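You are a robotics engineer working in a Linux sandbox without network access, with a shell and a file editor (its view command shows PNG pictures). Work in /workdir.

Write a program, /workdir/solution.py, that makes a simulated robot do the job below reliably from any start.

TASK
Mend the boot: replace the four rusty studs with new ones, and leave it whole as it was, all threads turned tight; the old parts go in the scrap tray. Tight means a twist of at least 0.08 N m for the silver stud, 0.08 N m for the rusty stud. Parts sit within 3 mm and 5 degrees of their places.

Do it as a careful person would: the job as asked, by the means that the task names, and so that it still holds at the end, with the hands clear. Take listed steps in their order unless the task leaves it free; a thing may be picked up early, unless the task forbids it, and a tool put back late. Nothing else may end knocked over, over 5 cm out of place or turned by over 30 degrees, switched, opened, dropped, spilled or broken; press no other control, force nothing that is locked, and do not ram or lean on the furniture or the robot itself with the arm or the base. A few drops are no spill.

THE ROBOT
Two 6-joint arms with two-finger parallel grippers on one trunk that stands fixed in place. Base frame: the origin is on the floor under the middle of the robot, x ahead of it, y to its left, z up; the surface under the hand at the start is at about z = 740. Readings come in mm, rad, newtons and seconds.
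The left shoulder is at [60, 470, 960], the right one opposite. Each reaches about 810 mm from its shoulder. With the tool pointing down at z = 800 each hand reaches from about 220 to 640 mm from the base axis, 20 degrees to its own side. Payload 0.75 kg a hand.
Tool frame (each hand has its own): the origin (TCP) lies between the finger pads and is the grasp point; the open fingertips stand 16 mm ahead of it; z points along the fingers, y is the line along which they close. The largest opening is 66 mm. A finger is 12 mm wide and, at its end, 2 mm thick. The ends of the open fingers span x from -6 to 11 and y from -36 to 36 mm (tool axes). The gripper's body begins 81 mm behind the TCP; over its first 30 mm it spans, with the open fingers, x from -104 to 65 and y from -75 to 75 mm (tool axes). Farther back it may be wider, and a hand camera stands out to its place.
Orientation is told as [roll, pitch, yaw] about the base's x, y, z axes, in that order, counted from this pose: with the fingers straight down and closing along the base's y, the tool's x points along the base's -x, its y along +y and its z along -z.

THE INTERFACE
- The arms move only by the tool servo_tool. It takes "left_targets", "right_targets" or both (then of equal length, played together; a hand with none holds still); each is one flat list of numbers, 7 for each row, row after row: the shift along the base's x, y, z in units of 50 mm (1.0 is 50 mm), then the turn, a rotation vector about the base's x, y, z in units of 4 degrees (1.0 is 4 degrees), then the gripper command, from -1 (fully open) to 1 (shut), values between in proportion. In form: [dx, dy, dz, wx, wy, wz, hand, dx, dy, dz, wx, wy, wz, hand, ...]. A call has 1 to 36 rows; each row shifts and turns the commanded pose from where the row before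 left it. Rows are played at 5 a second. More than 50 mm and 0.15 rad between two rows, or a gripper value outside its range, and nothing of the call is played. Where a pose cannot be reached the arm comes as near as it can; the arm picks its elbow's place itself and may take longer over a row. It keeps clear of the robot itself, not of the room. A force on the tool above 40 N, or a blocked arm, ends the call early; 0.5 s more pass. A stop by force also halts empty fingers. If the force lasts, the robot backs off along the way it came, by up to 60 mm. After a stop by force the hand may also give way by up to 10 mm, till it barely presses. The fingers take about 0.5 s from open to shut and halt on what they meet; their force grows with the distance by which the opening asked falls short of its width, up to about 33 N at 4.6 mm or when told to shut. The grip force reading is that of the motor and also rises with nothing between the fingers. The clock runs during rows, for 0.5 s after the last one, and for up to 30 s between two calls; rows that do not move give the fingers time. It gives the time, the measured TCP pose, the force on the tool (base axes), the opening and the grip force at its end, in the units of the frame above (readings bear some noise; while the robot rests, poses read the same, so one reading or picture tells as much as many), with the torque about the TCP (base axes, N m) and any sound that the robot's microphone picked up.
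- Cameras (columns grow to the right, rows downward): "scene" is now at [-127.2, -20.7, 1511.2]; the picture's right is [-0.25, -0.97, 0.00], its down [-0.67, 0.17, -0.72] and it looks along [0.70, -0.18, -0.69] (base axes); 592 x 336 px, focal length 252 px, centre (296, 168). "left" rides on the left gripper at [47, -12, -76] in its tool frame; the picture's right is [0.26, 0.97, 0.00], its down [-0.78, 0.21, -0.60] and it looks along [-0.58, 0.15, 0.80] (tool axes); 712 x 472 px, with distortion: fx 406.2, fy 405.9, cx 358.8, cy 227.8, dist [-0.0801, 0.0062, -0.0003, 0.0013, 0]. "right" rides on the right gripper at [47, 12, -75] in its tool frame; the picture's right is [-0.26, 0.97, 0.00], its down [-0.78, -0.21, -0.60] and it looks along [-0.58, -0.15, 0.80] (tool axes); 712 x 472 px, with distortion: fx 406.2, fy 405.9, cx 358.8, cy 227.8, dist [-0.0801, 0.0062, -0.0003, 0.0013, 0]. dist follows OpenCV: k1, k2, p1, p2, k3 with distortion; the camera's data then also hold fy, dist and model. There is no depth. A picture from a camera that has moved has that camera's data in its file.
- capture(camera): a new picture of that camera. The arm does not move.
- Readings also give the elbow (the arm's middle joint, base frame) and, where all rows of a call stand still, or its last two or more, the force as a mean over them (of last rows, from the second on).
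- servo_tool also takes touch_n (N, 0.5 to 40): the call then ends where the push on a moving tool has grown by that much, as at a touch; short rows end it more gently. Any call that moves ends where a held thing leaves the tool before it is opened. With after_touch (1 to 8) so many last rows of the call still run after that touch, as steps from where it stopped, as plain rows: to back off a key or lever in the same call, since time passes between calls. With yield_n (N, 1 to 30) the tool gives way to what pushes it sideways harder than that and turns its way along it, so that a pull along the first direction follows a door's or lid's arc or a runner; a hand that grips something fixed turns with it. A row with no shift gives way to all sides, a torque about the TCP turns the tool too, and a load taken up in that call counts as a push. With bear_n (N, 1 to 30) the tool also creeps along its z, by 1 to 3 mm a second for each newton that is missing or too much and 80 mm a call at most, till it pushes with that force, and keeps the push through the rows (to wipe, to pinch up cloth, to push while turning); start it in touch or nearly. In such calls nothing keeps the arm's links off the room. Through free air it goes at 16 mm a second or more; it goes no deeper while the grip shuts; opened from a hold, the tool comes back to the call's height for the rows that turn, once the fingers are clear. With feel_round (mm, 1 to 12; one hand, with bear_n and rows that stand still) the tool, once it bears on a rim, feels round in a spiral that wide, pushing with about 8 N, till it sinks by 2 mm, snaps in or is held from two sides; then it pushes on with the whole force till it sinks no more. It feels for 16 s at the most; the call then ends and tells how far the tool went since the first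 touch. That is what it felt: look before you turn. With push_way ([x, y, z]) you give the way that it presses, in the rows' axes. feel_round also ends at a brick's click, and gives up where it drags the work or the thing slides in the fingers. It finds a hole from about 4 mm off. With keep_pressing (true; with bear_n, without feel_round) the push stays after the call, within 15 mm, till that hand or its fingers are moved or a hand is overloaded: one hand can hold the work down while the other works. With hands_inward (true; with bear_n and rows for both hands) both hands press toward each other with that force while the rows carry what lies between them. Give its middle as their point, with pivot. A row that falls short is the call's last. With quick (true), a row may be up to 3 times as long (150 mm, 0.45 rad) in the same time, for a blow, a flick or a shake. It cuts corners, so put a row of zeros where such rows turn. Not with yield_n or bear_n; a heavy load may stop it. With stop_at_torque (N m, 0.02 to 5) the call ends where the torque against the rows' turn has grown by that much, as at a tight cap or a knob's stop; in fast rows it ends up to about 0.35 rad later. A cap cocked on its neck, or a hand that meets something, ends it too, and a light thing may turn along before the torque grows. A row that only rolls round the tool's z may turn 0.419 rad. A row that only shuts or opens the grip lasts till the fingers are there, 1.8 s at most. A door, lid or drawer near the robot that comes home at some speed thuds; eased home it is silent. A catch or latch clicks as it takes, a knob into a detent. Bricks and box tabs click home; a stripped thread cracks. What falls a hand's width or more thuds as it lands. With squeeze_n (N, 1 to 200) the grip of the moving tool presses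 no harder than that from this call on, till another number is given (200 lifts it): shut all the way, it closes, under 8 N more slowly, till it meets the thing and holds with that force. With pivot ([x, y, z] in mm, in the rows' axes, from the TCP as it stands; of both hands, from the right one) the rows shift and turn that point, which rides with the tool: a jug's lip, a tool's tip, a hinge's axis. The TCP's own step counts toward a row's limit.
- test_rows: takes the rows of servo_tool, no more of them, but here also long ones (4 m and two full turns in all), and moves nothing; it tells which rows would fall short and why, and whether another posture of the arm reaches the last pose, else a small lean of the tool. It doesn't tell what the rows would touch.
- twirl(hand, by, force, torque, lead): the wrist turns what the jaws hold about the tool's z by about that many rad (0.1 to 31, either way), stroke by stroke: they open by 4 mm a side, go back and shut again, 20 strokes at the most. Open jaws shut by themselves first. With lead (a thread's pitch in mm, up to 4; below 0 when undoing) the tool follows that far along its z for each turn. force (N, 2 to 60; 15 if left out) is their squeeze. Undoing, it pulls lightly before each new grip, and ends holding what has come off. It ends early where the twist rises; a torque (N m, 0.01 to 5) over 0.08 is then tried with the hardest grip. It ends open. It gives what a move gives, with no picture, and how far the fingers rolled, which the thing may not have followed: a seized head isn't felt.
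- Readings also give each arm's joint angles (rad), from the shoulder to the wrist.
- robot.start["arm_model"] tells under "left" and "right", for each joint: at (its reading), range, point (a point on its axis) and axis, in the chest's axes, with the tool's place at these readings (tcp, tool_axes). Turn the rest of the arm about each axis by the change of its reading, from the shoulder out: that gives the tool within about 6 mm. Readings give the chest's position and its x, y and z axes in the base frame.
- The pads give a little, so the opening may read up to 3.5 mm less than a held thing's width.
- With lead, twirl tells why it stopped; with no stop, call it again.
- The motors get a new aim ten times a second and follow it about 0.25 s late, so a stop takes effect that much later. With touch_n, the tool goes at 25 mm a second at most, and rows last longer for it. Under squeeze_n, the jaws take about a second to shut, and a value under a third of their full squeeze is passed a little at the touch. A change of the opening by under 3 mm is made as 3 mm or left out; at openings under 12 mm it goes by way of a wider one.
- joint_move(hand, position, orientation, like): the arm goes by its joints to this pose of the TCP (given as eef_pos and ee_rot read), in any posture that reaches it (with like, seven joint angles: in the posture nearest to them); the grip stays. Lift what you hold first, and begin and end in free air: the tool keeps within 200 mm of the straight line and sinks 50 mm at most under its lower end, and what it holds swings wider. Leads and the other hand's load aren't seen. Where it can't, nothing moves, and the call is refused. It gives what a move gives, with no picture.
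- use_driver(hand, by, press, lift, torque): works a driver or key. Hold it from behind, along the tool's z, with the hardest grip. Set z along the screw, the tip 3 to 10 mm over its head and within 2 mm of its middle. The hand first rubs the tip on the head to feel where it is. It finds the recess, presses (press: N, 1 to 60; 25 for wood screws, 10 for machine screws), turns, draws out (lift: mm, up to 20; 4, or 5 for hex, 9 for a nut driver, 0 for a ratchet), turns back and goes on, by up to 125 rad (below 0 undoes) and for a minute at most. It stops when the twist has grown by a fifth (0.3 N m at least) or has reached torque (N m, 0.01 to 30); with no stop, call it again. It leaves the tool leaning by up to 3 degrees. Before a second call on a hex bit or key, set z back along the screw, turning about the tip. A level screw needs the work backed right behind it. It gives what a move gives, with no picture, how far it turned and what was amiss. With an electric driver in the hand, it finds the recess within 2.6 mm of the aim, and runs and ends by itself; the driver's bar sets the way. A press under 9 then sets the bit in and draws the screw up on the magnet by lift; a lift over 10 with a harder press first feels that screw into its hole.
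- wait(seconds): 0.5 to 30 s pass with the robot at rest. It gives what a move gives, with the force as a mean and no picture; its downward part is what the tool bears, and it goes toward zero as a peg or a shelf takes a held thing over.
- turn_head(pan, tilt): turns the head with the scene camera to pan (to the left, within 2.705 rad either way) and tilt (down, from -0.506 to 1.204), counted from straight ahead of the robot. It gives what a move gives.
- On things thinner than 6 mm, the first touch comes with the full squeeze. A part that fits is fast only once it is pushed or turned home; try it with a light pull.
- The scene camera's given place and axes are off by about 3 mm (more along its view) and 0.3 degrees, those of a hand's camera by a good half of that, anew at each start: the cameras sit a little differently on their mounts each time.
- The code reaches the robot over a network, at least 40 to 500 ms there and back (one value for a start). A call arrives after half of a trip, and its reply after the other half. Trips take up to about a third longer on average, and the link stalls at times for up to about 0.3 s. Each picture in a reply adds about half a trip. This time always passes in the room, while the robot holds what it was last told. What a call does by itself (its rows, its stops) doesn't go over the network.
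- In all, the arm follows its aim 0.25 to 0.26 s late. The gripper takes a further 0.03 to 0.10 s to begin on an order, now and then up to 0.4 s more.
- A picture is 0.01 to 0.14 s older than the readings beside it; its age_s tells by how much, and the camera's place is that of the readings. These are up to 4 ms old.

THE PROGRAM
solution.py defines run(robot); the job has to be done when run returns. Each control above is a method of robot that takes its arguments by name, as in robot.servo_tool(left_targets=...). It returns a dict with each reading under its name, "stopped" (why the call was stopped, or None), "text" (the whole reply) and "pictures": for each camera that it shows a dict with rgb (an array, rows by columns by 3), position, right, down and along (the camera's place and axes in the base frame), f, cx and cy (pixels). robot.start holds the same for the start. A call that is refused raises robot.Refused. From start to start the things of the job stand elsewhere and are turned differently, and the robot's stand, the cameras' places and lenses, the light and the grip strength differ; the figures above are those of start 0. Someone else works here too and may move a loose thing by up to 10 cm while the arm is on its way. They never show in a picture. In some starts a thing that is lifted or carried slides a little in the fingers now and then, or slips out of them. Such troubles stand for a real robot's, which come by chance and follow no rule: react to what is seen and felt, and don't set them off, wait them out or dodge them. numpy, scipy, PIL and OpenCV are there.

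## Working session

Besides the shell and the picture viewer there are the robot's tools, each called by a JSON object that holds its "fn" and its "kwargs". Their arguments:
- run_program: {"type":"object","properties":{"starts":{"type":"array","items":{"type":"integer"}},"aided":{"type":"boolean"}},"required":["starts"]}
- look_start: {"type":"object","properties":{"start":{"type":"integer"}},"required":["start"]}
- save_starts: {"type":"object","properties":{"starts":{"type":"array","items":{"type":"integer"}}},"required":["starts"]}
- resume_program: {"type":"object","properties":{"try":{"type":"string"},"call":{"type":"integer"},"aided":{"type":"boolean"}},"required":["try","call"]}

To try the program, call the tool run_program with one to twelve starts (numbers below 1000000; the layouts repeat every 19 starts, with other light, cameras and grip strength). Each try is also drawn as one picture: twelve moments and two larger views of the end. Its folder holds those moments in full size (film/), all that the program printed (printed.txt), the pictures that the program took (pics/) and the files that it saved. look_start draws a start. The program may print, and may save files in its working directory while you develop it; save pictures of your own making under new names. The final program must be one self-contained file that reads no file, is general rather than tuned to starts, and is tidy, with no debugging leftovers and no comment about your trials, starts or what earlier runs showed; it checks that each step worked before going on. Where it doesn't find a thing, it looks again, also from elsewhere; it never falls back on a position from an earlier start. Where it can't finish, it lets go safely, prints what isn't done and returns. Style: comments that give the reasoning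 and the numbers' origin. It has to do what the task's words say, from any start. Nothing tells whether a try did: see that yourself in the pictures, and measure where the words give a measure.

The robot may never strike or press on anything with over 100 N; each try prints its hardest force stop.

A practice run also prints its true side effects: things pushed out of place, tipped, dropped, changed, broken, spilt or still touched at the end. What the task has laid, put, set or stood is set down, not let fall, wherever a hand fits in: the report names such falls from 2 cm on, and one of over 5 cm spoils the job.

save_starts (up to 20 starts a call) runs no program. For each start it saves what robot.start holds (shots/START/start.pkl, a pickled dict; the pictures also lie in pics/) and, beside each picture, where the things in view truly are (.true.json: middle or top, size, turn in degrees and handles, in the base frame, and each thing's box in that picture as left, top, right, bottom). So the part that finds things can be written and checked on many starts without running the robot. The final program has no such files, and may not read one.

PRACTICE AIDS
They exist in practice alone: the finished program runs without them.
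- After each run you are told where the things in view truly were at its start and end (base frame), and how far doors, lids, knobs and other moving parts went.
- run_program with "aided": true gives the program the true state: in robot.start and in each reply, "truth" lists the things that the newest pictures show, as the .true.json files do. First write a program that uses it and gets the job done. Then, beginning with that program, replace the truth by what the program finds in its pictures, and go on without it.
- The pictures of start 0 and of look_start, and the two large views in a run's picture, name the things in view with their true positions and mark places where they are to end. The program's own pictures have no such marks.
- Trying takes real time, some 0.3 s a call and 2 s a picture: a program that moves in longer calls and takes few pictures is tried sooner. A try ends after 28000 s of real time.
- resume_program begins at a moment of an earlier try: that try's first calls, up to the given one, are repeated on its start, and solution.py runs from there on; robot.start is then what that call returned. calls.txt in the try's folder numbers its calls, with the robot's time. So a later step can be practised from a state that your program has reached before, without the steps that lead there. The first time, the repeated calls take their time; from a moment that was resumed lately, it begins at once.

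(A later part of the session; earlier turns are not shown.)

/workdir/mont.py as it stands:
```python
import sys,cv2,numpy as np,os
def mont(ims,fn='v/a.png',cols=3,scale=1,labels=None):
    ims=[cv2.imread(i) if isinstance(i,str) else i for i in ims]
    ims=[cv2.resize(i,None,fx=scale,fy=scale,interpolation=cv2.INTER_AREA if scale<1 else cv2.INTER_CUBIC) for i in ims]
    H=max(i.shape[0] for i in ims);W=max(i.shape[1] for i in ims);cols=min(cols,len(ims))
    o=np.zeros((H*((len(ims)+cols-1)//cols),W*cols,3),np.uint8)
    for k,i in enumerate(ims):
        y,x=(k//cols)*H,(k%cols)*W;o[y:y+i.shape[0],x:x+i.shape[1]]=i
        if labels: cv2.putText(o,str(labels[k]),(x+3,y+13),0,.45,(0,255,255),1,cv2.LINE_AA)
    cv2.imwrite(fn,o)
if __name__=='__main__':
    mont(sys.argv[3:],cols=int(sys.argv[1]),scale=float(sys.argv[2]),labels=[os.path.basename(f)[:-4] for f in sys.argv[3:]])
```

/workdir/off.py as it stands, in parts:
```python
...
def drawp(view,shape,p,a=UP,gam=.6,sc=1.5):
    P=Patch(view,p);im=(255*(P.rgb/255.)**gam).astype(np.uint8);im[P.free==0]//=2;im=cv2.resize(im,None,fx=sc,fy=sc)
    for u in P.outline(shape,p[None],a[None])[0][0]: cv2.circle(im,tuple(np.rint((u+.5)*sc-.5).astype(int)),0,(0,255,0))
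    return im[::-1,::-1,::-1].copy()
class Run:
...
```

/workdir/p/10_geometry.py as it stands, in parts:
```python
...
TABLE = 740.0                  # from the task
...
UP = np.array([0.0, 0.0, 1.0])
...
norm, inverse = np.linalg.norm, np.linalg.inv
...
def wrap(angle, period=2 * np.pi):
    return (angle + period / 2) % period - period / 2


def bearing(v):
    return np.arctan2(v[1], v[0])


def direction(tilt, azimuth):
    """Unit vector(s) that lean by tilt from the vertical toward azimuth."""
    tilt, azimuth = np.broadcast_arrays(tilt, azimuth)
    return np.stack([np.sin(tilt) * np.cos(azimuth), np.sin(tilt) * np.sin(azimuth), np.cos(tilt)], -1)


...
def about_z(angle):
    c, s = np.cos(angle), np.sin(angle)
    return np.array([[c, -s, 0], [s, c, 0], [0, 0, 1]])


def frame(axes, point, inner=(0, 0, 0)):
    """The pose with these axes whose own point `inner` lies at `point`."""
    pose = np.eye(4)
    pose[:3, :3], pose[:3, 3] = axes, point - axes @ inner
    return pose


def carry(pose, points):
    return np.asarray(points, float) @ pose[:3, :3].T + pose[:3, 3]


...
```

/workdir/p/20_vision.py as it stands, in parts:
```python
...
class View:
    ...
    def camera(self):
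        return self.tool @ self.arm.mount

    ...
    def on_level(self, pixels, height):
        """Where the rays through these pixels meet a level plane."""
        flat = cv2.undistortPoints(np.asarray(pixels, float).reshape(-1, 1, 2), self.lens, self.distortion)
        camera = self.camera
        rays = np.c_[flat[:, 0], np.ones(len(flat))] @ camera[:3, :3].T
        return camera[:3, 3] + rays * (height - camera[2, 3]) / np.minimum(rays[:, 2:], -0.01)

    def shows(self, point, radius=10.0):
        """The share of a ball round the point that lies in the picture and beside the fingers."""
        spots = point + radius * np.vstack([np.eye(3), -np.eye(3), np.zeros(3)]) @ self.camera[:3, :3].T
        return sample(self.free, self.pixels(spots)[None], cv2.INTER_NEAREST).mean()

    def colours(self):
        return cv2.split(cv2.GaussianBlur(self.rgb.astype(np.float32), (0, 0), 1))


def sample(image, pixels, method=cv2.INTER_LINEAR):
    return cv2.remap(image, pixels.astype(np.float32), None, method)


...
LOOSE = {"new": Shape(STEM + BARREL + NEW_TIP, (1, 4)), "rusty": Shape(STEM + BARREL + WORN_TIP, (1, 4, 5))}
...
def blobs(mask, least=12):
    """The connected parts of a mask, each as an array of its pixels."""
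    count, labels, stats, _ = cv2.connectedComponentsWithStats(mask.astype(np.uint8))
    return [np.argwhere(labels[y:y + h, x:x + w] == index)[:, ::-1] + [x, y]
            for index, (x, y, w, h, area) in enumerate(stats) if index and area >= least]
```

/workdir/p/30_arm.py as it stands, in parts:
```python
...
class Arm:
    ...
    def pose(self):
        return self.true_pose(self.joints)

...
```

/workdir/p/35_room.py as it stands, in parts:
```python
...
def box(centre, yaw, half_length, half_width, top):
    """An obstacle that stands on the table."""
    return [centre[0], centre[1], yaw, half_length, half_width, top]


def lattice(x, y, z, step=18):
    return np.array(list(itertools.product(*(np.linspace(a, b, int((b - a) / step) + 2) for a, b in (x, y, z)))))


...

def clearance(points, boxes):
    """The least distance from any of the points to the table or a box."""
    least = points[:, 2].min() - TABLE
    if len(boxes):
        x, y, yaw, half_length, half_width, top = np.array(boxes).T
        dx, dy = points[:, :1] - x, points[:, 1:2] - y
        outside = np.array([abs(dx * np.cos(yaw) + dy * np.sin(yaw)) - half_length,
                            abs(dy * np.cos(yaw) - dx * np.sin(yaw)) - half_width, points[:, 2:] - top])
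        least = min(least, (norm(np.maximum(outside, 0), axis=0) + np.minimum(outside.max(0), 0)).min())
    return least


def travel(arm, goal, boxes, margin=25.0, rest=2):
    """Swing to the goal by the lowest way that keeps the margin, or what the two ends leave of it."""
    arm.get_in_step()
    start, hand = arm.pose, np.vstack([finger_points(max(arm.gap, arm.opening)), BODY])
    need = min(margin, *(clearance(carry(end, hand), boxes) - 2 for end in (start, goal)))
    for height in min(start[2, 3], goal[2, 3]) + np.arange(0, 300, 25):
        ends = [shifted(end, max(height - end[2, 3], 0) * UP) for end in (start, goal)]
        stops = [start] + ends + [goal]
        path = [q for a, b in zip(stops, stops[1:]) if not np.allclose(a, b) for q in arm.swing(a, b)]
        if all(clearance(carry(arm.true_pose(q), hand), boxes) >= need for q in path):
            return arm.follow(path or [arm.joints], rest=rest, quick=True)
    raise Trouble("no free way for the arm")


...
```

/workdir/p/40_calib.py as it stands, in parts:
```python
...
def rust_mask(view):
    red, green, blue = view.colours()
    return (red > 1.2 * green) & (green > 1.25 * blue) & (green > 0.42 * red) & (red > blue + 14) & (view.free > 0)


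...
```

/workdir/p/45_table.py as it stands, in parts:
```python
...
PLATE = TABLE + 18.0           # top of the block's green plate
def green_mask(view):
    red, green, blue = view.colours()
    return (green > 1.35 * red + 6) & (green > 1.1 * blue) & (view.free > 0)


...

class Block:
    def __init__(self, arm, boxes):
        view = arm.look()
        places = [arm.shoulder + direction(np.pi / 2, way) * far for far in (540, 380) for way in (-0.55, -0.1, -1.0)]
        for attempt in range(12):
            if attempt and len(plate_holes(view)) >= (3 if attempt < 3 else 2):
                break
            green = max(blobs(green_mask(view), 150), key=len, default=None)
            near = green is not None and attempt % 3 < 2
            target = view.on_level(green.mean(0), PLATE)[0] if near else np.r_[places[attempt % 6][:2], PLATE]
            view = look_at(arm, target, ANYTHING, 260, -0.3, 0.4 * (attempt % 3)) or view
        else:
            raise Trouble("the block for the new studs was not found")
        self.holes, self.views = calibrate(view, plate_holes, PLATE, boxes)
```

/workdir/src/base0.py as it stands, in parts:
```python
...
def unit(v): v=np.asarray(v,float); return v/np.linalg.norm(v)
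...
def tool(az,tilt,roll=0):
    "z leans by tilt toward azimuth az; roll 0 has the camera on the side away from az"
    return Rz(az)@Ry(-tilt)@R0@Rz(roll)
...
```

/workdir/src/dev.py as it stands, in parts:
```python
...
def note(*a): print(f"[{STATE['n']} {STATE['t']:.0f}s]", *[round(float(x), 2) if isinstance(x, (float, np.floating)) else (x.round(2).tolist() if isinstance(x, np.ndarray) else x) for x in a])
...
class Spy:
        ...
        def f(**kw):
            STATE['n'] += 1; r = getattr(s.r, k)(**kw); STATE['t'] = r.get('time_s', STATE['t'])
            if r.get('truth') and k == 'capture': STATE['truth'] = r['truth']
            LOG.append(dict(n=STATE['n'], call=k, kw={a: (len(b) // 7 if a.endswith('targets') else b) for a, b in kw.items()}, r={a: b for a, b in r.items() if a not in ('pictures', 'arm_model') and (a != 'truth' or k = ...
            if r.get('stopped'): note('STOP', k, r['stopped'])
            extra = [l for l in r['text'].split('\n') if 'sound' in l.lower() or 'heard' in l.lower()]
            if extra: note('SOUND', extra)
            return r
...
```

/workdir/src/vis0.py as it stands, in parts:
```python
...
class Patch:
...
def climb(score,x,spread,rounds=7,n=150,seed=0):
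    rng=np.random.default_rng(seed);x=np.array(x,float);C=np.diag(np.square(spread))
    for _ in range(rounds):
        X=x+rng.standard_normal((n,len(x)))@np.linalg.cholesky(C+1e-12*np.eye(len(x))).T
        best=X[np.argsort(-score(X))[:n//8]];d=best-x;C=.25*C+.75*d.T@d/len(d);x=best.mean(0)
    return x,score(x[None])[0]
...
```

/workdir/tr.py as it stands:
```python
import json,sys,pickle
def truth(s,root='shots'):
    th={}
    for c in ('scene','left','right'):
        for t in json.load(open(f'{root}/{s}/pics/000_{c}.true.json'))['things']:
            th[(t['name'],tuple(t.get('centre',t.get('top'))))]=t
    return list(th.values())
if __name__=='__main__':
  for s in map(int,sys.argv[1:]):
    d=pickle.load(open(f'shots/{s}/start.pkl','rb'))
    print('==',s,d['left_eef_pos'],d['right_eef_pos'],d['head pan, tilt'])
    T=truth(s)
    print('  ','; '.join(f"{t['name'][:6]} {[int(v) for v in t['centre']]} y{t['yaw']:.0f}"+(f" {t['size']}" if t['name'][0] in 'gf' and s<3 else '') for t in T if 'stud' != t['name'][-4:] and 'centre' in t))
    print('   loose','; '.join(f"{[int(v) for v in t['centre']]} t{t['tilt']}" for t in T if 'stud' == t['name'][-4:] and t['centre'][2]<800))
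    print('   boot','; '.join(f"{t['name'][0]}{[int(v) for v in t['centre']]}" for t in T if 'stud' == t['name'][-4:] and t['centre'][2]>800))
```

View /workdir/v/a.png

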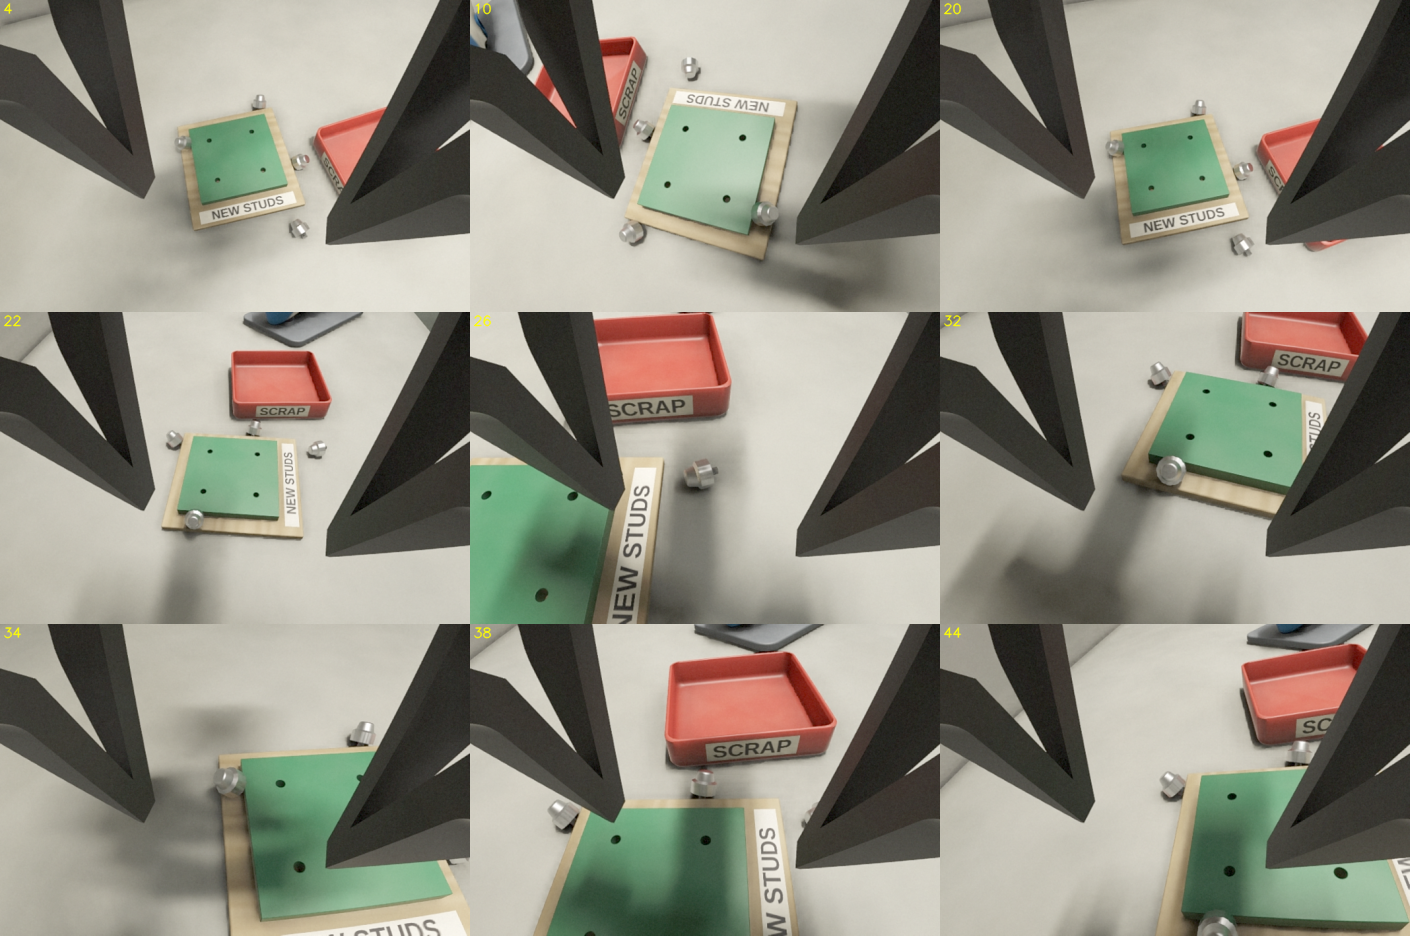

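```bash
cd /workdir
cat > p/60_find.py <<'E'
# ---------------------------------------------------------------------------- finding loose studs
# A stud rests on its stem's end, on stem and barrel, on the barrel, on barrel and tip, or on the tip.
RESTS = np.radians([0, 39, 90, 121, 180])
RESTING_AXES = np.vstack([direction(tilt, np.linspace(0, 2 * np.pi, 1 + int(23 * np.sin(tilt)), endpoint=False))
                          for tilt in RESTS])


class Stud:
    """The middle of a stud's barrel and its axis from stem to tip, on the table or in a tool."""

    def __init__(self, kind, centre, axis, score=0.0):
        self.kind, self.centre, self.axis, self.score = kind, np.array(centre, float), unit(axis), score

    def carried(self, pose):
        return Stud(self.kind, carry(pose, self.centre), pose[:3, :3] @ self.axis, self.score)


def fit_stud(patches, stud, slack, play, soft=False):
    """Improve a stud's pose by about `slack` mm (one or three numbers) and `play` rad."""
    sideways = np.linalg.svd(stud.axis[None])[2][1:]
    spread = np.r_[np.ones(3) * slack, play, play]

    def score(x):
        centres, axes = stud.centre + x[:, :3], unit(stud.axis + x[:, 3:] @ sideways)
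        agreement = np.mean([patch.score(LOOSE[stud.kind], centres, axes, soft) for patch in patches], axis=0)
        return agreement - 0.001 * np.square(x / spread).sum(1)
    x, best = climb(score, np.zeros(5), spread)
    return Stud(stud.kind, stud.centre + x[:3], stud.axis + x[3:] @ sideways, best)


def likely_points(view, kind, points):
    """Which of the points may be a stud's middle: rusty, or grey with edges running all ways."""
    def around(image):
        return sample(cv2.blur(np.float32(image), (size, size)), view.pixels(points))
    size = int(14 * view.lens[0, 0] / norm(points.mean((0, 1)) - view.camera[:3, 3]))
    if kind == "rusty":
        return around(rust_mask(view)) > 0.5
    light = np.log(np.dstack(view.colours()) + 25)
    tint = light - np.median(light[view.free > 0], axis=0)
    cornered = np.sqrt(np.maximum(cv2.cornerMinEigenVal(light.mean(2), size // 2), 0))
    return (around(np.ptp(tint, axis=2) < 0.25) > 0.45) & (around(cornered) > 0.02) & (around(view.free) > 0.9)


def find_studs(views, kind, place, radius):
    """The studs of one kind within the radius that at least two of the views agree on, best first."""
    level, fine = np.r_[place[:2], TABLE + 14], lattice((-7.5, 7.5), (-7.5, 7.5), (0, 0), 1.6)[::2]
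    cells = lattice((-radius, radius), (-radius, radius), (0, 0), 16)[::2]
    cells = level + cells[norm(cells, axis=1) < radius + 8]
    found = []
    for view in views[:-1]:
        for cell, likely in zip(cells, likely_points(view, kind, cells[:, None] + fine)):
            known = [norm(view.on_level(view.pixels(stud.centre), cell[2]) - cell) < 12 for stud in found if stud.score > 0.6]
            if likely.any() and not any(known):
                found += match_cell(view, views, kind, cell, fine[likely])
    found.sort(key=lambda stud: -stud.score)
    return [stud for index, stud in enumerate(found)
            if stud.score > 0.3 and all(norm(stud.centre - better.centre) > 17 for better in found[:index])]


def match_cell(view, views, kind, cell, steps):
    """Try every resting pose in one view, then let the others tell the height and pick among them."""
    shape, axes = LOOSE[kind], RESTING_AXES
    scores = Patch(view, cell).score(shape, np.tile(cell + steps, (len(axes), 1)), axes.repeat(len(steps), 0), True)
    scores = scores.reshape(len(axes), -1)
    if scores.max() < 0.17:
        return []
    best = np.argsort(-scores.max(1))[:24]
    pixels, heights = view.pixels(cell + steps[scores[best].argmax(1)]), TABLE + np.arange(4, 32, 1.5)
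    centres, axes = np.vstack([view.on_level(pixels, height) for height in heights]), np.tile(axes[best], (len(heights), 1))
    middle = view.on_level(pixels[0], cell[2])[0]
    patches = [Patch(other, middle) for other in views if other.shows(middle) > 0.7]
    if len(patches) < 2:
        return []
    scores = np.mean([patch.score(shape, centres, axes, True) for patch in patches], axis=0)
    rivals = []
    for index in np.argsort(-scores)[:30]:
        if scores[index] > max(0.15, 0.8 * scores.max()) and all(axes[index] @ rival.axis < 0.8 for rival in rivals):
            rivals.append(Stud(kind, centres[index], axes[index]))
    return [fit_stud(patches, fit_stud(patches, rival, 0.8, 0.12, True), 0.3, 0.05) for rival in rivals[:3]]


E
cat > c1.py <<'E'
exec(open('off.py').read())
from multiprocessing import Pool
cv2.setNumThreads(1)
def setup(s):
    R=Run(f'015_start{s}');A=R.view(24).arm
    T=list({(t['name'],tuple(t['centre'])):t for e in R.log if e['call']=='capture' for t in e['r']['truth'] if 'centre' in t}.values())
    C=[eval('['+l.split('close')[1].replace('] [','],[').replace('] ','],').replace(' [',',[')[1:]+']') for l in open(f'runs/{R.run}/out.txt') if 'close' in l]
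    return R,A,T,C
def d(st): return f"{st.score:.2f}/z{st.centre[2]:.1f}/t{np.degrees(np.arccos(st.axis[2])):.0f}"
def one(s):
    R,A,T,C=setup(s);o=[];t=time.time()
    mid=np.array([t for t in T if t['name'][0]=='g'][0]['centre'])+np.array(C[0][3])-C[0][1]
    F=find_studs([R.view(n,A) for n in(20,22,24)],'new',mid,170)
    near=lambda f:min(C,key=lambda c:norm(f.centre-c[3]))
    lab=lambda f:d(f)+(f"={near(f)[1][2]:.0f}/{near(f)[2]}" if norm(f.centre-near(f)[3])<25 else '=FALSE')
    o.append(f'{s} wide {time.time()-t:.0f}s '+' '.join(map(lab,F)));t=time.time();l=[]
    for c in C:
        F=find_studs([R.view(n,A) for n in c[0] if n],'new',np.array(c[3]),40);l.append(' '.join(map(lab,F)))
    o.append(f'  close {(time.time()-t)/4:.0f}s '+' | '.join(l));return '\n'.join(o)
if __name__=='__main__':
    for o in Pool(os.cpu_count()).imap(one,[0,3,4,5,6,9,10,11,12,17]): print(o,flush=True)
E
nproc; OMP_NUM_THREADS=1 OPENBLAS_NUM_THREADS=1 timeout 560 python c1.py
```

```text
2
0 wide 9s 1.01/z757.9/t2=758/0 1.00/z751.2/t179=750/180 0.77/z757.7/t3=758/0 0.60/z745.9/t164=750/121 0.49/z752.0/t62=FALSE 0.49/z747.1/t8=FALSE 0.46/z742.9/t14=FALSE 0.42/z741.4/t18=FALSE 0.34/z743.8/t135=FALSE 0.32/z742.2/t40=FALSE 0.30/z758.6/t123=FALSE
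  close 2s 0.82/z750.1/t122=750/121 | 0.98/z758.0/t1=758/0 0.56/z749.0/t126=FALSE | 0.98/z750.3/t179=750/180 0.45/z746.5/t129=750/121 | 0.87/z757.8/t1=758/0 0.45/z742.1/t9=FALSE 0.39/z744.7/t41=FALSE
3 wide 11s 1.00/z748.4/t31=749/39 0.79/z749.8/t120=750/121 0.73/z749.1/t90=749/90 0.72/z749.1/t92=749/90 0.50/z746.6/t30=FALSE 0.49/z745.4/t93=FALSE 0.49/z742.4/t17=FALSE 0.49/z743.6/t5=FALSE 0.38/z772.2/t122=FALSE 0.36/z759.7/t102=FALSE 0.33/z763.3/t42=FALSE 0.33/z752.0/t123=FALSE 0.32/z759.7/t9=FALSE 0.32/z764.3/t93=FALSE 0.32/z751.4/t118=FALSE 0.32/z743.1/t125=FALSE 0.32/z754.6/t40=749/90
  close 2s 0.54/z748.7/t91=749/90 0.33/z744.2/t40=FALSE 0.32/z760.0/t48=749/90 | 0.78/z748.1/t88=749/90 0.32/z759.1/t96=FALSE 0.31/z759.5/t33=749/90 | 0.92/z749.9/t120=750/121 0.42/z745.0/t174=FALSE | 0.94/z749.1/t39=749/39 0.37/z757.3/t43=FALSE 0.34/z753.1/t116=FALSE
4 wide 9s 1.21/z750.2/t178=750/180 0.82/z747.9/t127=749/90 0.75/z757.1/t1=758/0 0.74/z749.2/t119=750/121 0.53/z745.8/t21=FALSE 0.48/z772.6/t12=FALSE 0.46/z742.8/t12=FALSE 0.41/z770.2/t116=FALSE 0.41/z744.0/t130=FALSE 0.33/z742.8/t133=FALSE 0.32/z749.7/t40=FALSE 0.31/z743.2/t135=FALSE 0.30/z746.1/t37=FALSE 0.30/z741.9/t45=FALSE 0.30/z759.2/t116=FALSE 0.30/z759.2/t117=FALSE
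  close 3s 1.02/z749.6/t120=750/121 0.38/z760.3/t44=FALSE 0.34/z758.5/t45=FALSE 0.30/z746.9/t15=FALSE | 0.95/z750.9/t180=750/180 0.44/z750.6/t3=758/0 0.41/z748.0/t54=750/180 0.41/z744.8/t173=FALSE 0.37/z745.9/t170=FALSE | 0.82/z751.1/t177=750/180 0.82/z758.8/t2=758/0 0.47/z744.8/t178=FALSE 0.43/z745.3/t37=750/180 0.37/z754.7/t123=758/0 | 0.84/z749.2/t91=749/90
5 wide 14s 0.80/z749.3/t91=749/90 0.78/z749.1/t37=749/39 0.76/z757.1/t40=757/42 0.69/z748.8/t37=749/39 0.52/z747.4/t18=FALSE 0.49/z747.8/t10=FALSE 0.49/z743.8/t7=FALSE 0.48/z759.5/t24=FALSE 0.47/z744.6/t163=FALSE 0.42/z746.3/t40=FALSE 0.40/z755.5/t86=FALSE 0.39/z757.8/t54=FALSE 0.37/z766.5/t44=FALSE 0.34/z747.0/t121=FALSE 0.33/z764.4/t39=FALSE 0.32/z746.4/t51=757/42 0.31/z759.8/t122=FALSE 0.30/z765.2/t111=FALSE
  close 3s 0.81/z748.2/t89=749/90 0.44/z747.2/t136=FALSE 0.31/z767.7/t124=FALSE | 0.93/z756.4/t40=757/42 0.35/z747.1/t121=757/42 | 0.85/z748.3/t39=749/39 0.42/z753.9/t116=FALSE 0.36/z755.4/t104=FALSE 0.35/z745.6/t120=FALSE 0.32/z759.5/t123=749/39 | 0.65/z748.3/t38=749/39
6 wide 12s 1.15/z748.8/t162=750/180 1.00/z762.2/t4=762/0 0.70/z750.2/t91=749/90 0.63/z749.3/t89=749/90 0.52/z745.1/t164=FALSE 0.52/z743.3/t18=FALSE 0.52/z747.5/t38=FALSE 0.48/z747.4/t31=FALSE 0.41/z747.4/t119=FALSE 0.36/z769.1/t123=FALSE 0.35/z743.1/t42=FALSE 0.34/z743.3/t128=FALSE 0.33/z748.2/t127=FALSE 0.33/z755.0/t44=749/90 0.32/z755.0/t44=FALSE 0.32/z773.0/t123=FALSE 0.32/z744.0/t142=FALSE 0.32/z747.2/t92=FALSE 0.32/z754.9/t45=FALSE 0.31/z769.7/t127=FALSE 0.30/z768.5/t120=FALSE 0.30/z770.6/t133=FALSE
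  close 2s 0.45/z746.6/t30=749/90 0.34/z752.2/t120=749/90 0.30/z773.0/t136=FALSE 0.30/z756.9/t30=FALSE 0.30/z743.1/t46=FALSE | 0.78/z749.1/t90=749/90 0.59/z742.8/t47=FALSE 0.41/z760.2/t137=FALSE 0.32/z747.0/t47=FALSE | 1.08/z762.0/t2=762/0 0.31/z744.9/t131=FALSE | 0.81/z750.9/t179=750/180 0.37/z745.1/t35=FALSE
9 wide 10s 0.75/z748.4/t128=749/90 0.75/z757.9/t1=758/0 0.70/z756.3/t31=757/39 0.67/z749.9/t120=750/121 0.62/z747.4/t32=FALSE 0.51/z741.8/t166=FALSE 0.48/z741.5/t16=FALSE 0.45/z746.3/t39=758/0 0.42/z765.8/t77=FALSE 0.39/z761.7/t90=FALSE 0.36/z760.3/t85=FALSE 0.36/z760.1/t123=757/39 0.34/z744.6/t118=FALSE 0.33/z756.7/t91=FALSE 0.32/z756.1/t72=757/39 0.31/z754.6/t135=FALSE 0.31/z747.5/t109=FALSE 0.30/z743.6/t125=FALSE 0.30/z747.3/t103=FALSE
  close 3s 0.79/z757.2/t37=757/39 0.36/z749.0/t121=757/39 0.35/z757.0/t128=757/39 0.33/z763.0/t129=FALSE 0.32/z743.9/t119=FALSE | 0.90/z750.1/t121=750/121 0.31/z743.9/t36=FALSE | 0.88/z758.6/t3=758/0 0.47/z745.1/t177=FALSE 0.42/z739.9/t41=FALSE | 0.80/z748.9/t90=749/90 0.34/z758.9/t48=FALSE 0.33/z751.7/t38=757/39
10 wide 9s 1.01/z758.7/t2=758/0 0.89/z758.7/t2=758/0 0.74/z757.1/t41=757/39 0.56/z742.1/t28=FALSE 0.50/z742.5/t29=FALSE 0.47/z746.0/t138=FALSE 0.44/z743.2/t122=FALSE 0.39/z743.4/t39=FALSE 0.36/z753.5/t17=758/0 0.35/z752.0/t53=FALSE 0.32/z744.0/t92=FALSE
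  close 2s 1.00/z758.6/t0=758/0 0.95/z757.1/t39=757/39 0.34/z761.3/t126=758/0 0.33/z742.1/t39=758/0 0.32/z749.7/t120=FALSE | 0.90/z758.7/t1=758/0 0.45/z745.3/t41=758/0 0.43/z745.5/t29=FALSE 0.31/z750.5/t123=FALSE | 0.77/z756.9/t39=757/39 0.33/z760.7/t124=757/39 0.32/z760.1/t124=FALSE | 1.07/z758.4/t1=758/0
11 wide 10s 1.04/z750.9/t178=750/180 1.01/z757.6/t3=758/0 0.95/z747.6/t34=749/39 0.70/z751.0/t121=750/121 0.52/z741.8/t12=FALSE 0.50/z740.8/t79=FALSE 0.50/z742.1/t25=FALSE 0.48/z744.6/t43=FALSE 0.48/z745.4/t10=FALSE 0.47/z747.1/t5=FALSE 0.37/z752.3/t121=FALSE 0.35/z752.4/t122=FALSE 0.34/z762.3/t25=750/121 0.34/z758.5/t108=FALSE 0.34/z771.9/t116=FALSE 0.33/z747.8/t49=758/0 0.31/z760.6/t122=FALSE 0.31/z755.6/t48=FALSE
  close 1s 0.94/z747.3/t39=749/39 | 1.01/z757.5/t2=758/0 0.33/z754.6/t44=FALSE 0.32/z742.4/t81=FALSE | 1.04/z750.5/t178=750/180 0.35/z745.2/t42=FALSE 0.33/z751.2/t116=FALSE | 0.96/z750.7/t121=750/121 0.38/z760.1/t42=FALSE 0.38/z759.8/t42=FALSE
12 wide 9s 0.89/z750.4/t178=750/180 0.65/z749.6/t90=749/90 0.65/z749.5/t36=749/39 0.63/z757.2/t42=757/43 0.49/z743.0/t26=FALSE 0.48/z742.8/t139=FALSE 0.47/z743.1/t21=FALSE 0.46/z744.5/t7=FALSE 0.45/z743.8/t27=FALSE 0.43/z765.8/t115=FALSE 0.37/z743.9/t47=FALSE 0.36/z767.4/t29=749/39
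  close 1s 0.67/z749.1/t37=749/39 | 0.71/z748.6/t90=749/90 | 0.85/z750.4/t177=750/180 | 0.69/z757.1/t42=757/43 0.34/z748.7/t120=757/43
17 wide 9s 1.02/z758.1/t3=758/0 1.02/z749.3/t2=750/0 0.93/z759.1/t3=758/0 0.78/z757.4/t3=758/0 0.54/z743.4/t46=FALSE 0.45/z746.9/t32=758/0 0.45/z742.3/t32=FALSE 0.44/z744.9/t46=FALSE 0.37/z753.7/t114=FALSE 0.37/z740.7/t85=FALSE 0.35/z745.2/t138=FALSE 0.35/z754.1/t36=750/0 0.34/z763.0/t95=750/0 0.32/z747.2/t111=FALSE 0.31/z750.4/t129=758/0 0.31/z747.7/t134=758/0
  close 3s 0.97/z758.4/t2=758/0 0.95/z749.8/t1=750/0 | 1.01/z758.5/t2=758/0 0.90/z750.2/t1=750/0 0.37/z748.5/t117=750/0 0.30/z767.3/t26=750/0 0.30/z745.6/t35=FALSE | 1.01/z758.9/t2=758/0 | 0.93/z757.6/t2=758/0 0.46/z743.7/t2=758/0 0.45/z745.1/t135=FALSE 0.39/z750.1/t123=758/0 0.33/z744.5/t35=FALSE 0.32/z767.2/t92=FALSE
```

```bash
cd /workdir && cat > c2.py <<'E'
from c1 import *
ims=[];lab=[]
for s,k,top in eval(sys.argv[1]):
    R,A,T,C=setup(s);c=C[k];V=[R.view(n,A) for n in c[0] if n]
    F=find_studs(V,'new',np.array(c[3]),40);f=F[top]
    for v in V: ims.append(drawp(v,LOOSE['new'],f.centre,f.axis,.8,1.25));lab.append(f'{s} {v.n} {Patch(v,f.centre).score(LOOSE["new"],f.centre[None],f.axis[None])[0]:.2f}')
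mont(ims,cols=6,labels=lab)
E
python c2.py "[(6,0,0),(3,0,0),(6,1,1),(0,1,1),(5,3,0),(12,0,0)]"
```

```text
(no output)
```

View /workdir/v/a.png

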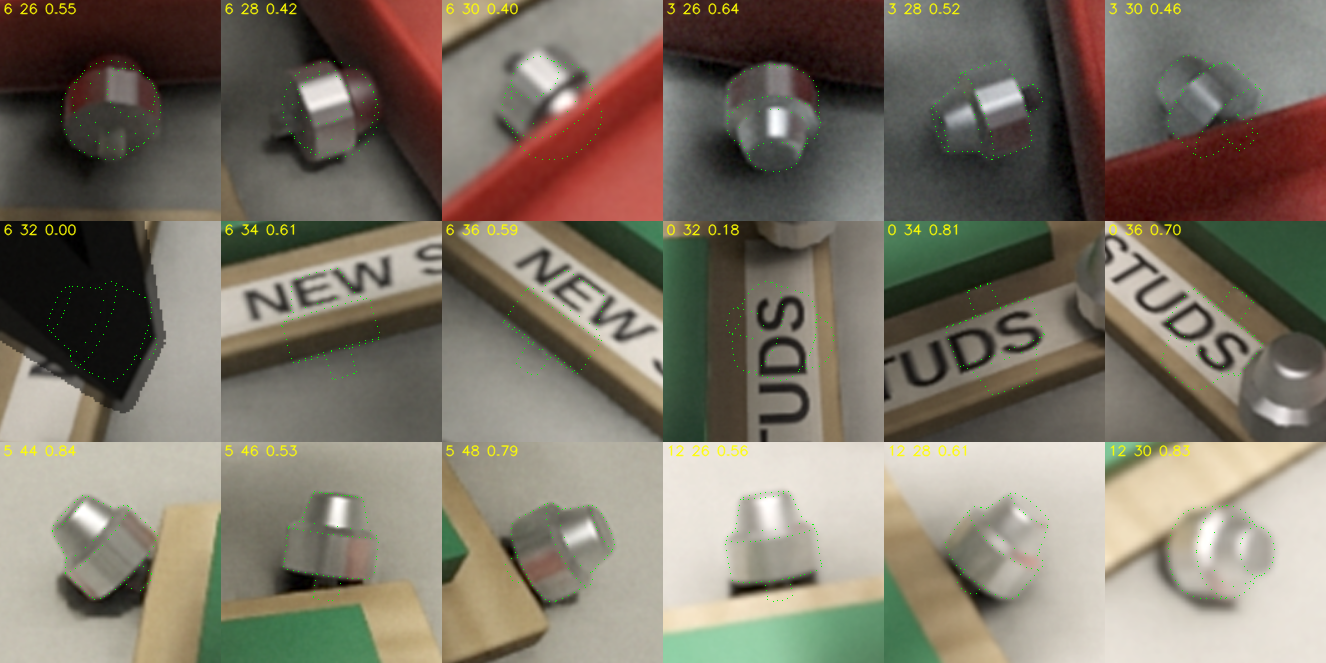

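```bash
cd /workdir && cat > c3.py <<'E'
from c1 import *
# colour statistics of plate / tray / table per view
for s in (0,3,4,5,6,9,10,11,12,17):
    R,A,T,C=setup(s);sh=np.array(C[0][3])-C[0][1];o=[]
    blk=np.array([t for t in T if t['name'][0]=='g'][0]['centre'])+sh+9*UP;tr=np.array([t for t in T if t['name']=='scrap tray'][0]['centre'])+sh
    G=[];Rr=[];W=[]
    for n in R.cap:
        v=R.view(n,A);im=np.dstack(v.colours())
        for P,L in((blk+lattice((-15,15),(-15,15),(0,0),6),G),(tr+lattice((-30,30),(-30,30),(12,12),10),Rr)):
            px=v.pixels(P)[None];ok=sample(v.free,px,0)[0]>0;L.append(sample(im,px)[0][ok])
        W.append(np.median(im[v.free>0],0))
    G,Rr,W=np.vstack(G)+1,np.vstack(Rr)+1,np.median(W,0)
    print(s,'g/r',np.percentile(G[:,1]/G[:,0],[1,10,50]),'g/b',np.percentile(G[:,1]/G[:,2],[1,10,50]),'r/g',np.percentile(Rr[:,0]/Rr[:,1],[1,10,50]),'g/b',np.percentile(Rr[:,1]/Rr[:,2],[1,50,99]),W.round())
E
python c3.py
```

```text
0 g/r [1.23 1.56 1.95] g/b [1.2  1.38 1.54] r/g [1.98 2.58 2.84] g/b [1.09 1.23 1.46] [148. 136. 122.]
3 g/r [1.33 1.72 2.18] g/b [1.12 1.28 1.41] r/g [1.6  1.86 2.42] g/b [1.02 1.11 1.23] [145. 145. 138.]
4 g/r [1.23 1.58 2.  ] g/b [1.19 1.37 1.53] r/g [1.75 2.43 2.8 ] g/b [1.07 1.24 1.38] [151. 143. 130.]
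5 g/r [1.22 1.58 1.92] g/b [1.22 1.43 1.59] r/g [1.45 1.71 2.42] g/b [1.11 1.26 1.46] [150. 140. 122.]
6 g/r [1.29 1.5  2.01] g/b [1.19 1.31 1.5 ] r/g [1.6  1.92 2.4 ] g/b [1.06 1.17 1.28] [138. 132. 118.]
9 g/r [1.22 1.46 1.84] g/b [1.21 1.38 1.54] r/g [1.92 2.24 2.55] g/b [1.14 1.29 1.48] [168. 162. 141.]
10 g/r [1.2  1.49 1.88] g/b [1.17 1.34 1.49] r/g [1.7  2.05 2.33] g/b [1.1  1.25 1.36] [170. 168. 146.]
11 g/r [1.23 1.47 1.87] g/b [1.22 1.37 1.52] r/g [1.79 2.41 2.75] g/b [1.1  1.24 1.39] [142. 133. 118.]
12 g/r [1.15 1.37 1.71] g/b [1.14 1.26 1.39] r/g [1.65 1.85 2.04] g/b [1.1  1.19 1.39] [205. 195. 180.]
17 g/r [1.24 1.5  1.91] g/b [1.19 1.34 1.51] r/g [1.68 2.28 2.49] g/b [1.09 1.25 1.45] [136. 128. 114.]
```

```bash
cd /workdir && python - <<'E'
s=open('p/35_room.py').read()
a=s.index('def clearance');b=s.index('def travel')
s=s[:a]+'''def distances(points, boxes):
    """Each point's distance from the table or the nearest box; below 0 inside."""
    least = points[..., 2] - TABLE
    for x, y, yaw, half_length, half_width, top in boxes:
        own = (points - [x, y, top]) @ about_z(yaw)
        outside = np.array([abs(own[..., 0]) - half_length, abs(own[..., 1]) - half_width, own[..., 2]])
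        least = np.minimum(least, norm(np.maximum(outside, 0), axis=0) + np.minimum(outside.max(0), 0))
    return least


def clearance(points, boxes):
    return distances(points, boxes).min(-1)


'''+s[b:]
open('p/35_room.py','w').write(s)
s=open('p/45_table.py').read()
s=s.replace("(green > 1.35 * red + 6) & (green > 1.1 * blue)","(green > 1.13 * red + 3) & (green > 1.08 * blue)")
a=s.index('class Block')
s=s[:a]+'''def red_mask(view):
    red, green, blue = view.colours()
    return (red > 1.45 * green + 6) & (green - blue < 0.33 * (red - blue)) & (view.free > 0)


class Square:
    """A square thing of one colour on the table, followed in whatever pictures show it."""

    def __init__(self, mask, half, bottom, top):
        self.mask, self.half, self.levels = mask, half, np.linspace(top, bottom, 3)
        self.place = None          # x, y, yaw

    @property
    def pose(self):
        return frame(about_z(self.place[2]), np.r_[self.place[:2], self.levels[0]])

    def cover(self, places, rays):
        """For each place and ray: 1 where the ray meets the thing, 0 where it passes."""
        x, y, yaw = np.float32(places).T[..., None, None]
        dx, dy, c, s = rays[..., 0] - x, rays[..., 1] - y, np.cos(yaw), np.sin(yaw)
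        return np.clip((self.half - np.maximum(abs(dx * c + dy * s), abs(dy * c - dx * s)).min(1)) / 4 + 0.5, 0, 1)

    def silhouette(self, view, middle):
        """The colour near the middle, with the gaps filled that labels and studs leave in it."""
        mask = cv2.morphologyEx(self.mask(view).astype(np.uint8), cv2.MORPH_OPEN, np.ones((5, 5)))
        parts = [b for b in blobs(mask, 200) if norm(view.on_level(b.mean(0), middle[2]) - middle) < 2.2 * self.half]
        return cv2.fillConvexPoly(0 * mask, cv2.convexHull(np.vstack(parts)), 1) if parts else 0 * mask

    def update(self, views):
        """Gives the share of the thing that the best view showed, or 0 if it was not recognised."""
        patches = [view.on_level(cv2.convexHull(blob), self.levels[0]) for view in views for blob in blobs(self.mask(view), 200)]
        shapes = [cv2.minAreaRect(np.float32(points[:, :2])) for points in patches]
        shapes = [shape for shape in shapes if min(shape[1]) > 0.5 * self.half and 1.1 < max(shape[1]) / self.half < 3.2]
        if not shapes:
            return 0.0
        middle, _, degrees = max(shapes, key=lambda shape: np.prod(shape[1]))
        spots = np.r_[middle, self.levels[0]] + np.random.default_rng(0).uniform(-2.2, 2.2, (3000, 3)) * [self.half, self.half, 0]
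        rays, signs = [], []
        for view in views:
            pixels = view.pixels(spots)
            pixels = pixels[sample(view.free, pixels[None], cv2.INTER_NEAREST)[0] > 0]
            if len(pixels):
                rays.append([view.on_level(pixels, level) for level in self.levels])
                signs.append(2.0 * sample(self.silhouette(view, spots.mean(0)), pixels[None], cv2.INTER_NEAREST)[0] - 1)
        rays, signs = np.float32(np.hstack(rays)), np.float32(np.hstack(signs))
        guesses = [np.r_[middle, np.radians(degrees)]] + [self.place] * (self.place is not None)

        def score(places):
            # Where only one side shows, the slight pull toward the last place settles the rest.
            return self.cover(places, rays) @ signs / (1 + (signs > 0).sum()) - 3e-4 * norm((places - guesses[-1])[:, :2], axis=1)
        place, best = max((climb(score, guess, [10, 10, 0.15], 9, 64) for guess in guesses), key=lambda fit: fit[1])
        note("  square", self.half, place, best)
        if best < 0.8:
            return 0.0
        self.place = place
        return max(view.shows(self.pose[:3, 3], self.half) for view in views)


class Tray(Square):
    FLOOR, RIM = TABLE + 4.0, TABLE + 30.0

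    def __init__(self):
        super().__init__(red_mask, 65.0, TABLE, self.RIM)

    def boxes(self):
        if self.place is None:
            return []
        walls = [box(self.pose[:3, 3] + 63 * direction(np.pi / 2, way), way, 2.5, 65, self.RIM)
                 for way in self.place[2] + np.arange(4) * np.pi / 2]
        return walls + [box(self.place, self.place[2], 63, 63, self.FLOOR)]


class Block(Square):
    """The block is followed by its green plate. The wood stands out by 15 mm, and by 25 at the label."""
    WOOD = TABLE + 8.0

    def __init__(self):
        super().__init__(green_mask, 50.0, self.WOOD, PLATE)
        self.label = np.zeros(3)       # votes for the way in which the label lies

    def update(self, views):
        share = super().update(views)
        for view, way in itertools.product(views if share else [], np.arange(4) * np.pi / 2):
            strip = carry(self.pose, lattice((61, 61), (-45, 45), (-10, -10), 3) @ about_z(way).T)
            red, green, blue = (sample(channel * view.free, view.pixels(strip)[None]) for channel in view.colours())
            white = (blue > 0.8 * np.maximum(red, green)) & (green > 0.7 * np.median(view.rgb[view.free > 0]))
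            self.label += white.mean() * direction(np.pi / 2, self.place[2] + way)
        return share

    def boxes(self):
        if self.place is None:
            return []
        yaw = bearing(self.label) + wrap(self.place[2] - bearing(self.label), np.pi / 2)
        return [box(self.place, yaw, 50, 50, PLATE), box(self.pose[:3, 3] + 5 * direction(np.pi / 2, yaw), yaw, 70, 65, self.WOOD)]


'''
open('p/45_table.py','w').write(s)
E
cat > c3.py <<'E'
import c1
from c1 import *
c1.note=lambda *a:O.append(a[3])
for s in (0,3,4,5,6,9,10,11,12,17):
    R,A,T,C=setup(s);sh=np.array(C[0][3])-C[0][1];t0=time.time()
    for X,nm in((Block(),'green stud block'),(Tray(),'scrap tray')):
        t=[t for t in T if t['name']==nm][0];ref=np.array(t['centre'])+sh
        if nm[0]=='g': ref+=about_z(np.radians(t['yaw']))@[0,5,0]
        o=[]
        for ns in [(20,22,24)]+[c[0] for c in C]:
            O=[];r=X.update([R.view(n,A) for n in ns if n])
            o.append((f"{O[0]:.2f} " if O else '')+(f"s{r:.1f} {X.place[0]-ref[0]:.1f} {X.place[1]-ref[1]:.1f} {np.degrees(wrap(X.place[2]-np.radians(t['yaw']),np.pi/2)):.0f}" if r else '-'))
        print(s,nm[0],' | '.join(o),(round(np.degrees(wrap(bearing(X.label)-np.radians(t['yaw']-90)))),round(norm(X.label),1)) if nm[0]=='g' else round(time.time()-t0))
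E
OMP_NUM_THREADS=1 python c3.py
```

```text
0 g 0.95 s1.0 0.6 0.1 1 | 0.92 s0.7 -0.6 0.2 1 | 0.96 s1.0 0.5 0.7 1 | 0.95 s0.7 0.2 -0.2 1 | 0.96 s1.0 1.4 -0.0 1 (1, np.float64(4.6))
0 s 0.93 s1.0 3.4 -1.8 -0 | 0.96 s0.9 2.6 -4.5 -0 | 0.97 s0.6 5.2 -2.1 1 | 0.96 s0.7 3.3 -4.3 1 | 0.87 s0.3 4.6 -4.3 3 2
3 g 0.96 s1.0 0.2 -0.7 0 | 0.96 s0.9 0.2 -0.1 -1 | 0.94 s0.7 0.9 0.5 1 | 0.96 s0.6 1.5 -2.1 -1 | 0.96 s0.4 0.8 -1.6 -0 (8, np.float64(6.4))
3 s 0.91 s1.0 -1.4 -1.9 2 | 0.95 s0.9 -2.3 -1.1 -0 | 0.88 s0.6 -1.5 -0.4 2 | - | - 2
4 g 0.96 s1.0 0.7 0.5 1 | 0.95 s1.0 0.3 -0.6 0 | 0.94 s1.0 1.3 -0.5 0 | 0.96 s1.0 0.9 0.0 0 | 0.95 s0.7 -0.0 0.8 -1 (0, np.float64(5.2))
4 s 0.93 s1.0 0.6 -2.9 1 | - | 0.86 s0.3 4.6 -5.8 -1 | 0.97 s0.4 2.2 -3.7 1 | 0.95 s0.9 0.4 -5.6 -1 2
5 g 0.95 s1.0 0.5 0.1 1 | 0.96 s0.9 0.5 0.2 0 | 0.96 s1.0 0.3 0.2 1 | 0.96 s1.0 0.6 -0.1 -0 | 0.95 s0.7 0.5 0.1 -0 (-2, np.float64(7.4))
5 s 0.91 s1.0 -0.6 0.2 0 | 0.92 s0.7 -0.9 -1.7 -2 | 0.92 s0.4 1.0 -24.7 1 | 0.94 s0.9 -0.2 -1.2 -0 | 0.92 s0.4 -1.8 -1.6 -0 3
6 g 0.94 s1.0 8.9 -9.1 1 | 0.94 s1.0 10.2 -8.7 1 | 0.96 s0.9 9.5 -10.3 0 | 0.95 s1.0 9.0 -9.0 1 | 0.96 s0.9 8.3 -11.0 0 (3, np.float64(9.0))
6 s 0.93 s1.0 7.3 -7.9 -1 | 0.95 s0.9 9.3 -8.3 -0 | 0.97 s0.6 12.6 -12.9 0 | 0.93 s0.7 8.2 -8.5 0 | 0.90 s0.3 7.9 -14.6 -0 3
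9 g 0.94 s1.0 -0.2 0.6 -0 | 0.95 s1.0 0.1 -0.4 0 | 0.93 s0.6 0.2 1.2 -1 | 0.96 s1.0 0.6 0.6 1 | 0.91 s1.0 -0.3 -0.8 -1 (-3, np.float64(6.1))
9 s 0.93 s1.0 -1.0 -1.5 -0 | 0.66 - | 0.96 s0.7 -0.9 -3.5 -1 | 0.93 s0.6 -1.4 -3.3 -1 | 0.73 - 2
10 g 0.94 s1.0 -8.5 7.9 -0 | 0.94 s0.9 -8.8 6.9 -1 | 0.95 s1.0 -8.8 7.5 -0 | 0.94 s0.9 -8.6 8.0 -0 | 0.95 s0.7 -8.7 6.7 -2 (-1, np.float64(5.3))
10 s 0.95 s1.0 -10.1 8.8 0 | 0.96 s0.3 -12.0 3.3 -3 | 0.89 s0.3 -10.8 4.7 -1 | 0.94 s0.7 -10.4 4.9 1 | 0.95 s0.9 -10.0 5.8 1 3
11 g 0.95 s1.0 0.4 -0.2 -1 | 0.96 s0.7 0.4 0.2 -1 | 0.96 s1.0 0.4 0.3 -1 | 0.95 s0.6 0.5 -0.9 -2 | 0.95 s0.9 1.1 -4.1 -2 (4, np.float64(4.7))
11 s 0.92 s0.9 -5.7 -1.0 -2 | 0.93 s1.0 -5.7 0.8 -1 | 0.89 s0.9 -7.3 2.1 -3 | 0.95 s0.3 -6.3 -4.3 -3 | - 2
12 g 0.96 s1.0 1.0 0.2 2 | 0.96 s1.0 2.1 0.6 2 | 0.96 s1.0 -0.8 -1.9 1 | 0.96 s0.7 1.0 0.7 1 | 0.96 s1.0 0.9 -0.6 1 (9, np.float64(6.3))
12 s 0.94 s1.0 4.0 -4.8 1 | 0.94 s0.9 5.0 -4.0 1 | 0.94 s0.1 3.4 -9.9 2 | - | 0.95 s0.7 3.6 -7.1 2 3
17 g 0.95 s1.0 0.2 -0.2 1 | 0.94 s1.0 0.7 -2.4 0 | 0.94 s1.0 -0.3 -2.1 1 | 0.96 s0.7 0.6 -0.2 2 | 0.96 s1.0 0.1 -0.3 1 (0, np.float64(6.3))
17 s 0.96 s1.0 4.2 -4.2 1 | 0.94 s0.3 4.4 -8.4 0 | 0.95 s0.3 3.7 -8.1 1 | 0.95 s1.0 5.1 -6.1 -1 | 0.97 s0.4 5.4 -6.1 0 3
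```

```bash
cd /workdir && sed -i 's/for channel in view.colours())/for channel in cv2.split(view.smooth))/' p/45_table.py
export OMP_NUM_THREADS=1 OPENBLAS_NUM_THREADS=1; HP=0 timeout 280 python c1.py 2>&1 | tail -10; HP=1 timeout 280 python c1.py 2>&1 | tail -10
```

```text
0 wide 13s 1.01(0,2) .83(-1,0) .77(-1,-141) .66(1,3) F.47  close 4s .82(0,1) | .98(0,1) F.45 | .98(0,-1) .30(-4,8) | .79(0,1)
3 wide 16s 1.00(-1,-8) .79(0,-2) .73(0,0) .72(0,2) F.46  close 3s .63(0,3) F.37 | .78(-1,-2) | .88(0,0) | .95(0,0) F.33
4 wide 12s 1.09(1,-1) .81(0,-36) .75(-1,-2) .74(-1,1) F.38  close 4s 1.02(0,-1) | .95(1,0) .40(-1,19) | .83(1,-3) .82(1,2) F.33 | .84(0,1)
5 wide 17s .83(0,-2) .80(0,1) .78(0,-2) .69(0,-2) F.47  close 4s .81(-1,-1) | 1.05(-1,-2) | .85(-1,0) F.38 | .72(-1,-2)
6 wide 15s 1.14(2,-2) .70(1,1) .63(0,-1) F.39  close 2s .43(0,-43) F.38 | .78(0,1) F.31 |  | .81(1,-1)
9 wide 14s .82(0,-9) .75(0,1) .72(-1,38) .67(0,-1) F.49  close 4s .94(0,1) | .90(0,0) | .88(1,3) F.34 | .80(0,0)
10 wide 12s 1.01(1,2) .81(1,2) .79(0,2) F.58  close 3s 1.00(1,0) 1.00(0,0) F.34 | .90(1,1) F.32 | .77(0,0) F.32 | 1.06(1,2)
11 wide 16s 1.04(1,-2) 1.00(0,3) .95(-1,-5) .70(1,0) F.50  close 2s .93(-1,-1) | 1.01(-1,2) | 1.05(1,-2) | .96(1,0)
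12 wide 12s .89(0,-2) .65(1,0) .65(1,-3) .55(4,81) F.54  close 2s .67(0,-1) | .70(0,1) | .60(0,-133) F.32 | .70(0,-1) F.38
17 wide 12s 1.02(0,3) 1.01(-1,2) .92(1,2) .78(-1,3) F.41  close 5s .98(0,2) .95(0,1) F.36 | 1.02(0,2) .90(0,1) F.37 | 1.00(1,2) | .93(0,2) F.36
0 wide 12s .93(0,2) .91(1,-1) .67(1,4) .64(-3,4) F.35  close 4s .82(0,1) | .93(0,1) F.31 | .91(0,-1) .44(-1,3) | .75(0,1) F.30
3 wide 14s .92(-1,-8) .75(0,-2) .74(0,0) .68(0,1) F.39  close 2s .63(0,6) F.33 | .77(-1,-1) | .90(0,-1) | .91(0,0)
4 wide 11s .78(0,-179) .72(-1,-2) .71(0,-36) .69(-1,1) F.34  close 4s 1.00(0,-1) | .91(1,0) .32(-1,22) F.33 | .79(1,2) .78(1,-3) | .81(0,1)
5 wide 15s .80(0,1) .79(0,-2) .73(0,-1) .69(0,2) F.44  close 4s .79(-1,-1) | 1.02(-1,-2) | .81(-1,0) F.36 | .68(-1,0)
6 wide 14s 1.03(2,-2) .73(1,1) .58(0,-1) F.35  close 2s .39(0,-43) F.35 | .77(0,0) |  | .76(1,-1)
9 wide 12s .77(-1,-7) .70(0,1) .68(0,-1) .66(-1,38) F.35  close 3s .90(0,1) | .90(0,0) | .84(1,3) F.34 | .78(0,0)
10 wide 12s .96(1,2) .86(1,3) .74(0,2) F.48  close 3s .98(1,0) .98(0,0) | .87(1,1) | .78(0,0) | 1.02(1,2)
11 wide 14s .95(1,-2) .94(0,3) .86(-1,-5) .69(1,0) F.38  close 2s .83(-2,-1) | .97(-1,2) | 1.01(1,-2) | .93(1,0)
12 wide 11s .81(0,-2) .66(1,0) .65(0,-1) .62(1,-3) F.40  close 2s .64(0,-2) | .68(-1,-3) | .80(0,-3) | .70(0,-1)
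17 wide 11s .98(0,3) .95(-1,2) .86(1,3) .74(-1,3) F.33  close 4s .94(0,2) .91(0,0) | .99(0,2) .88(0,1) | .97(1,2) | .89(0,2) F.31
```

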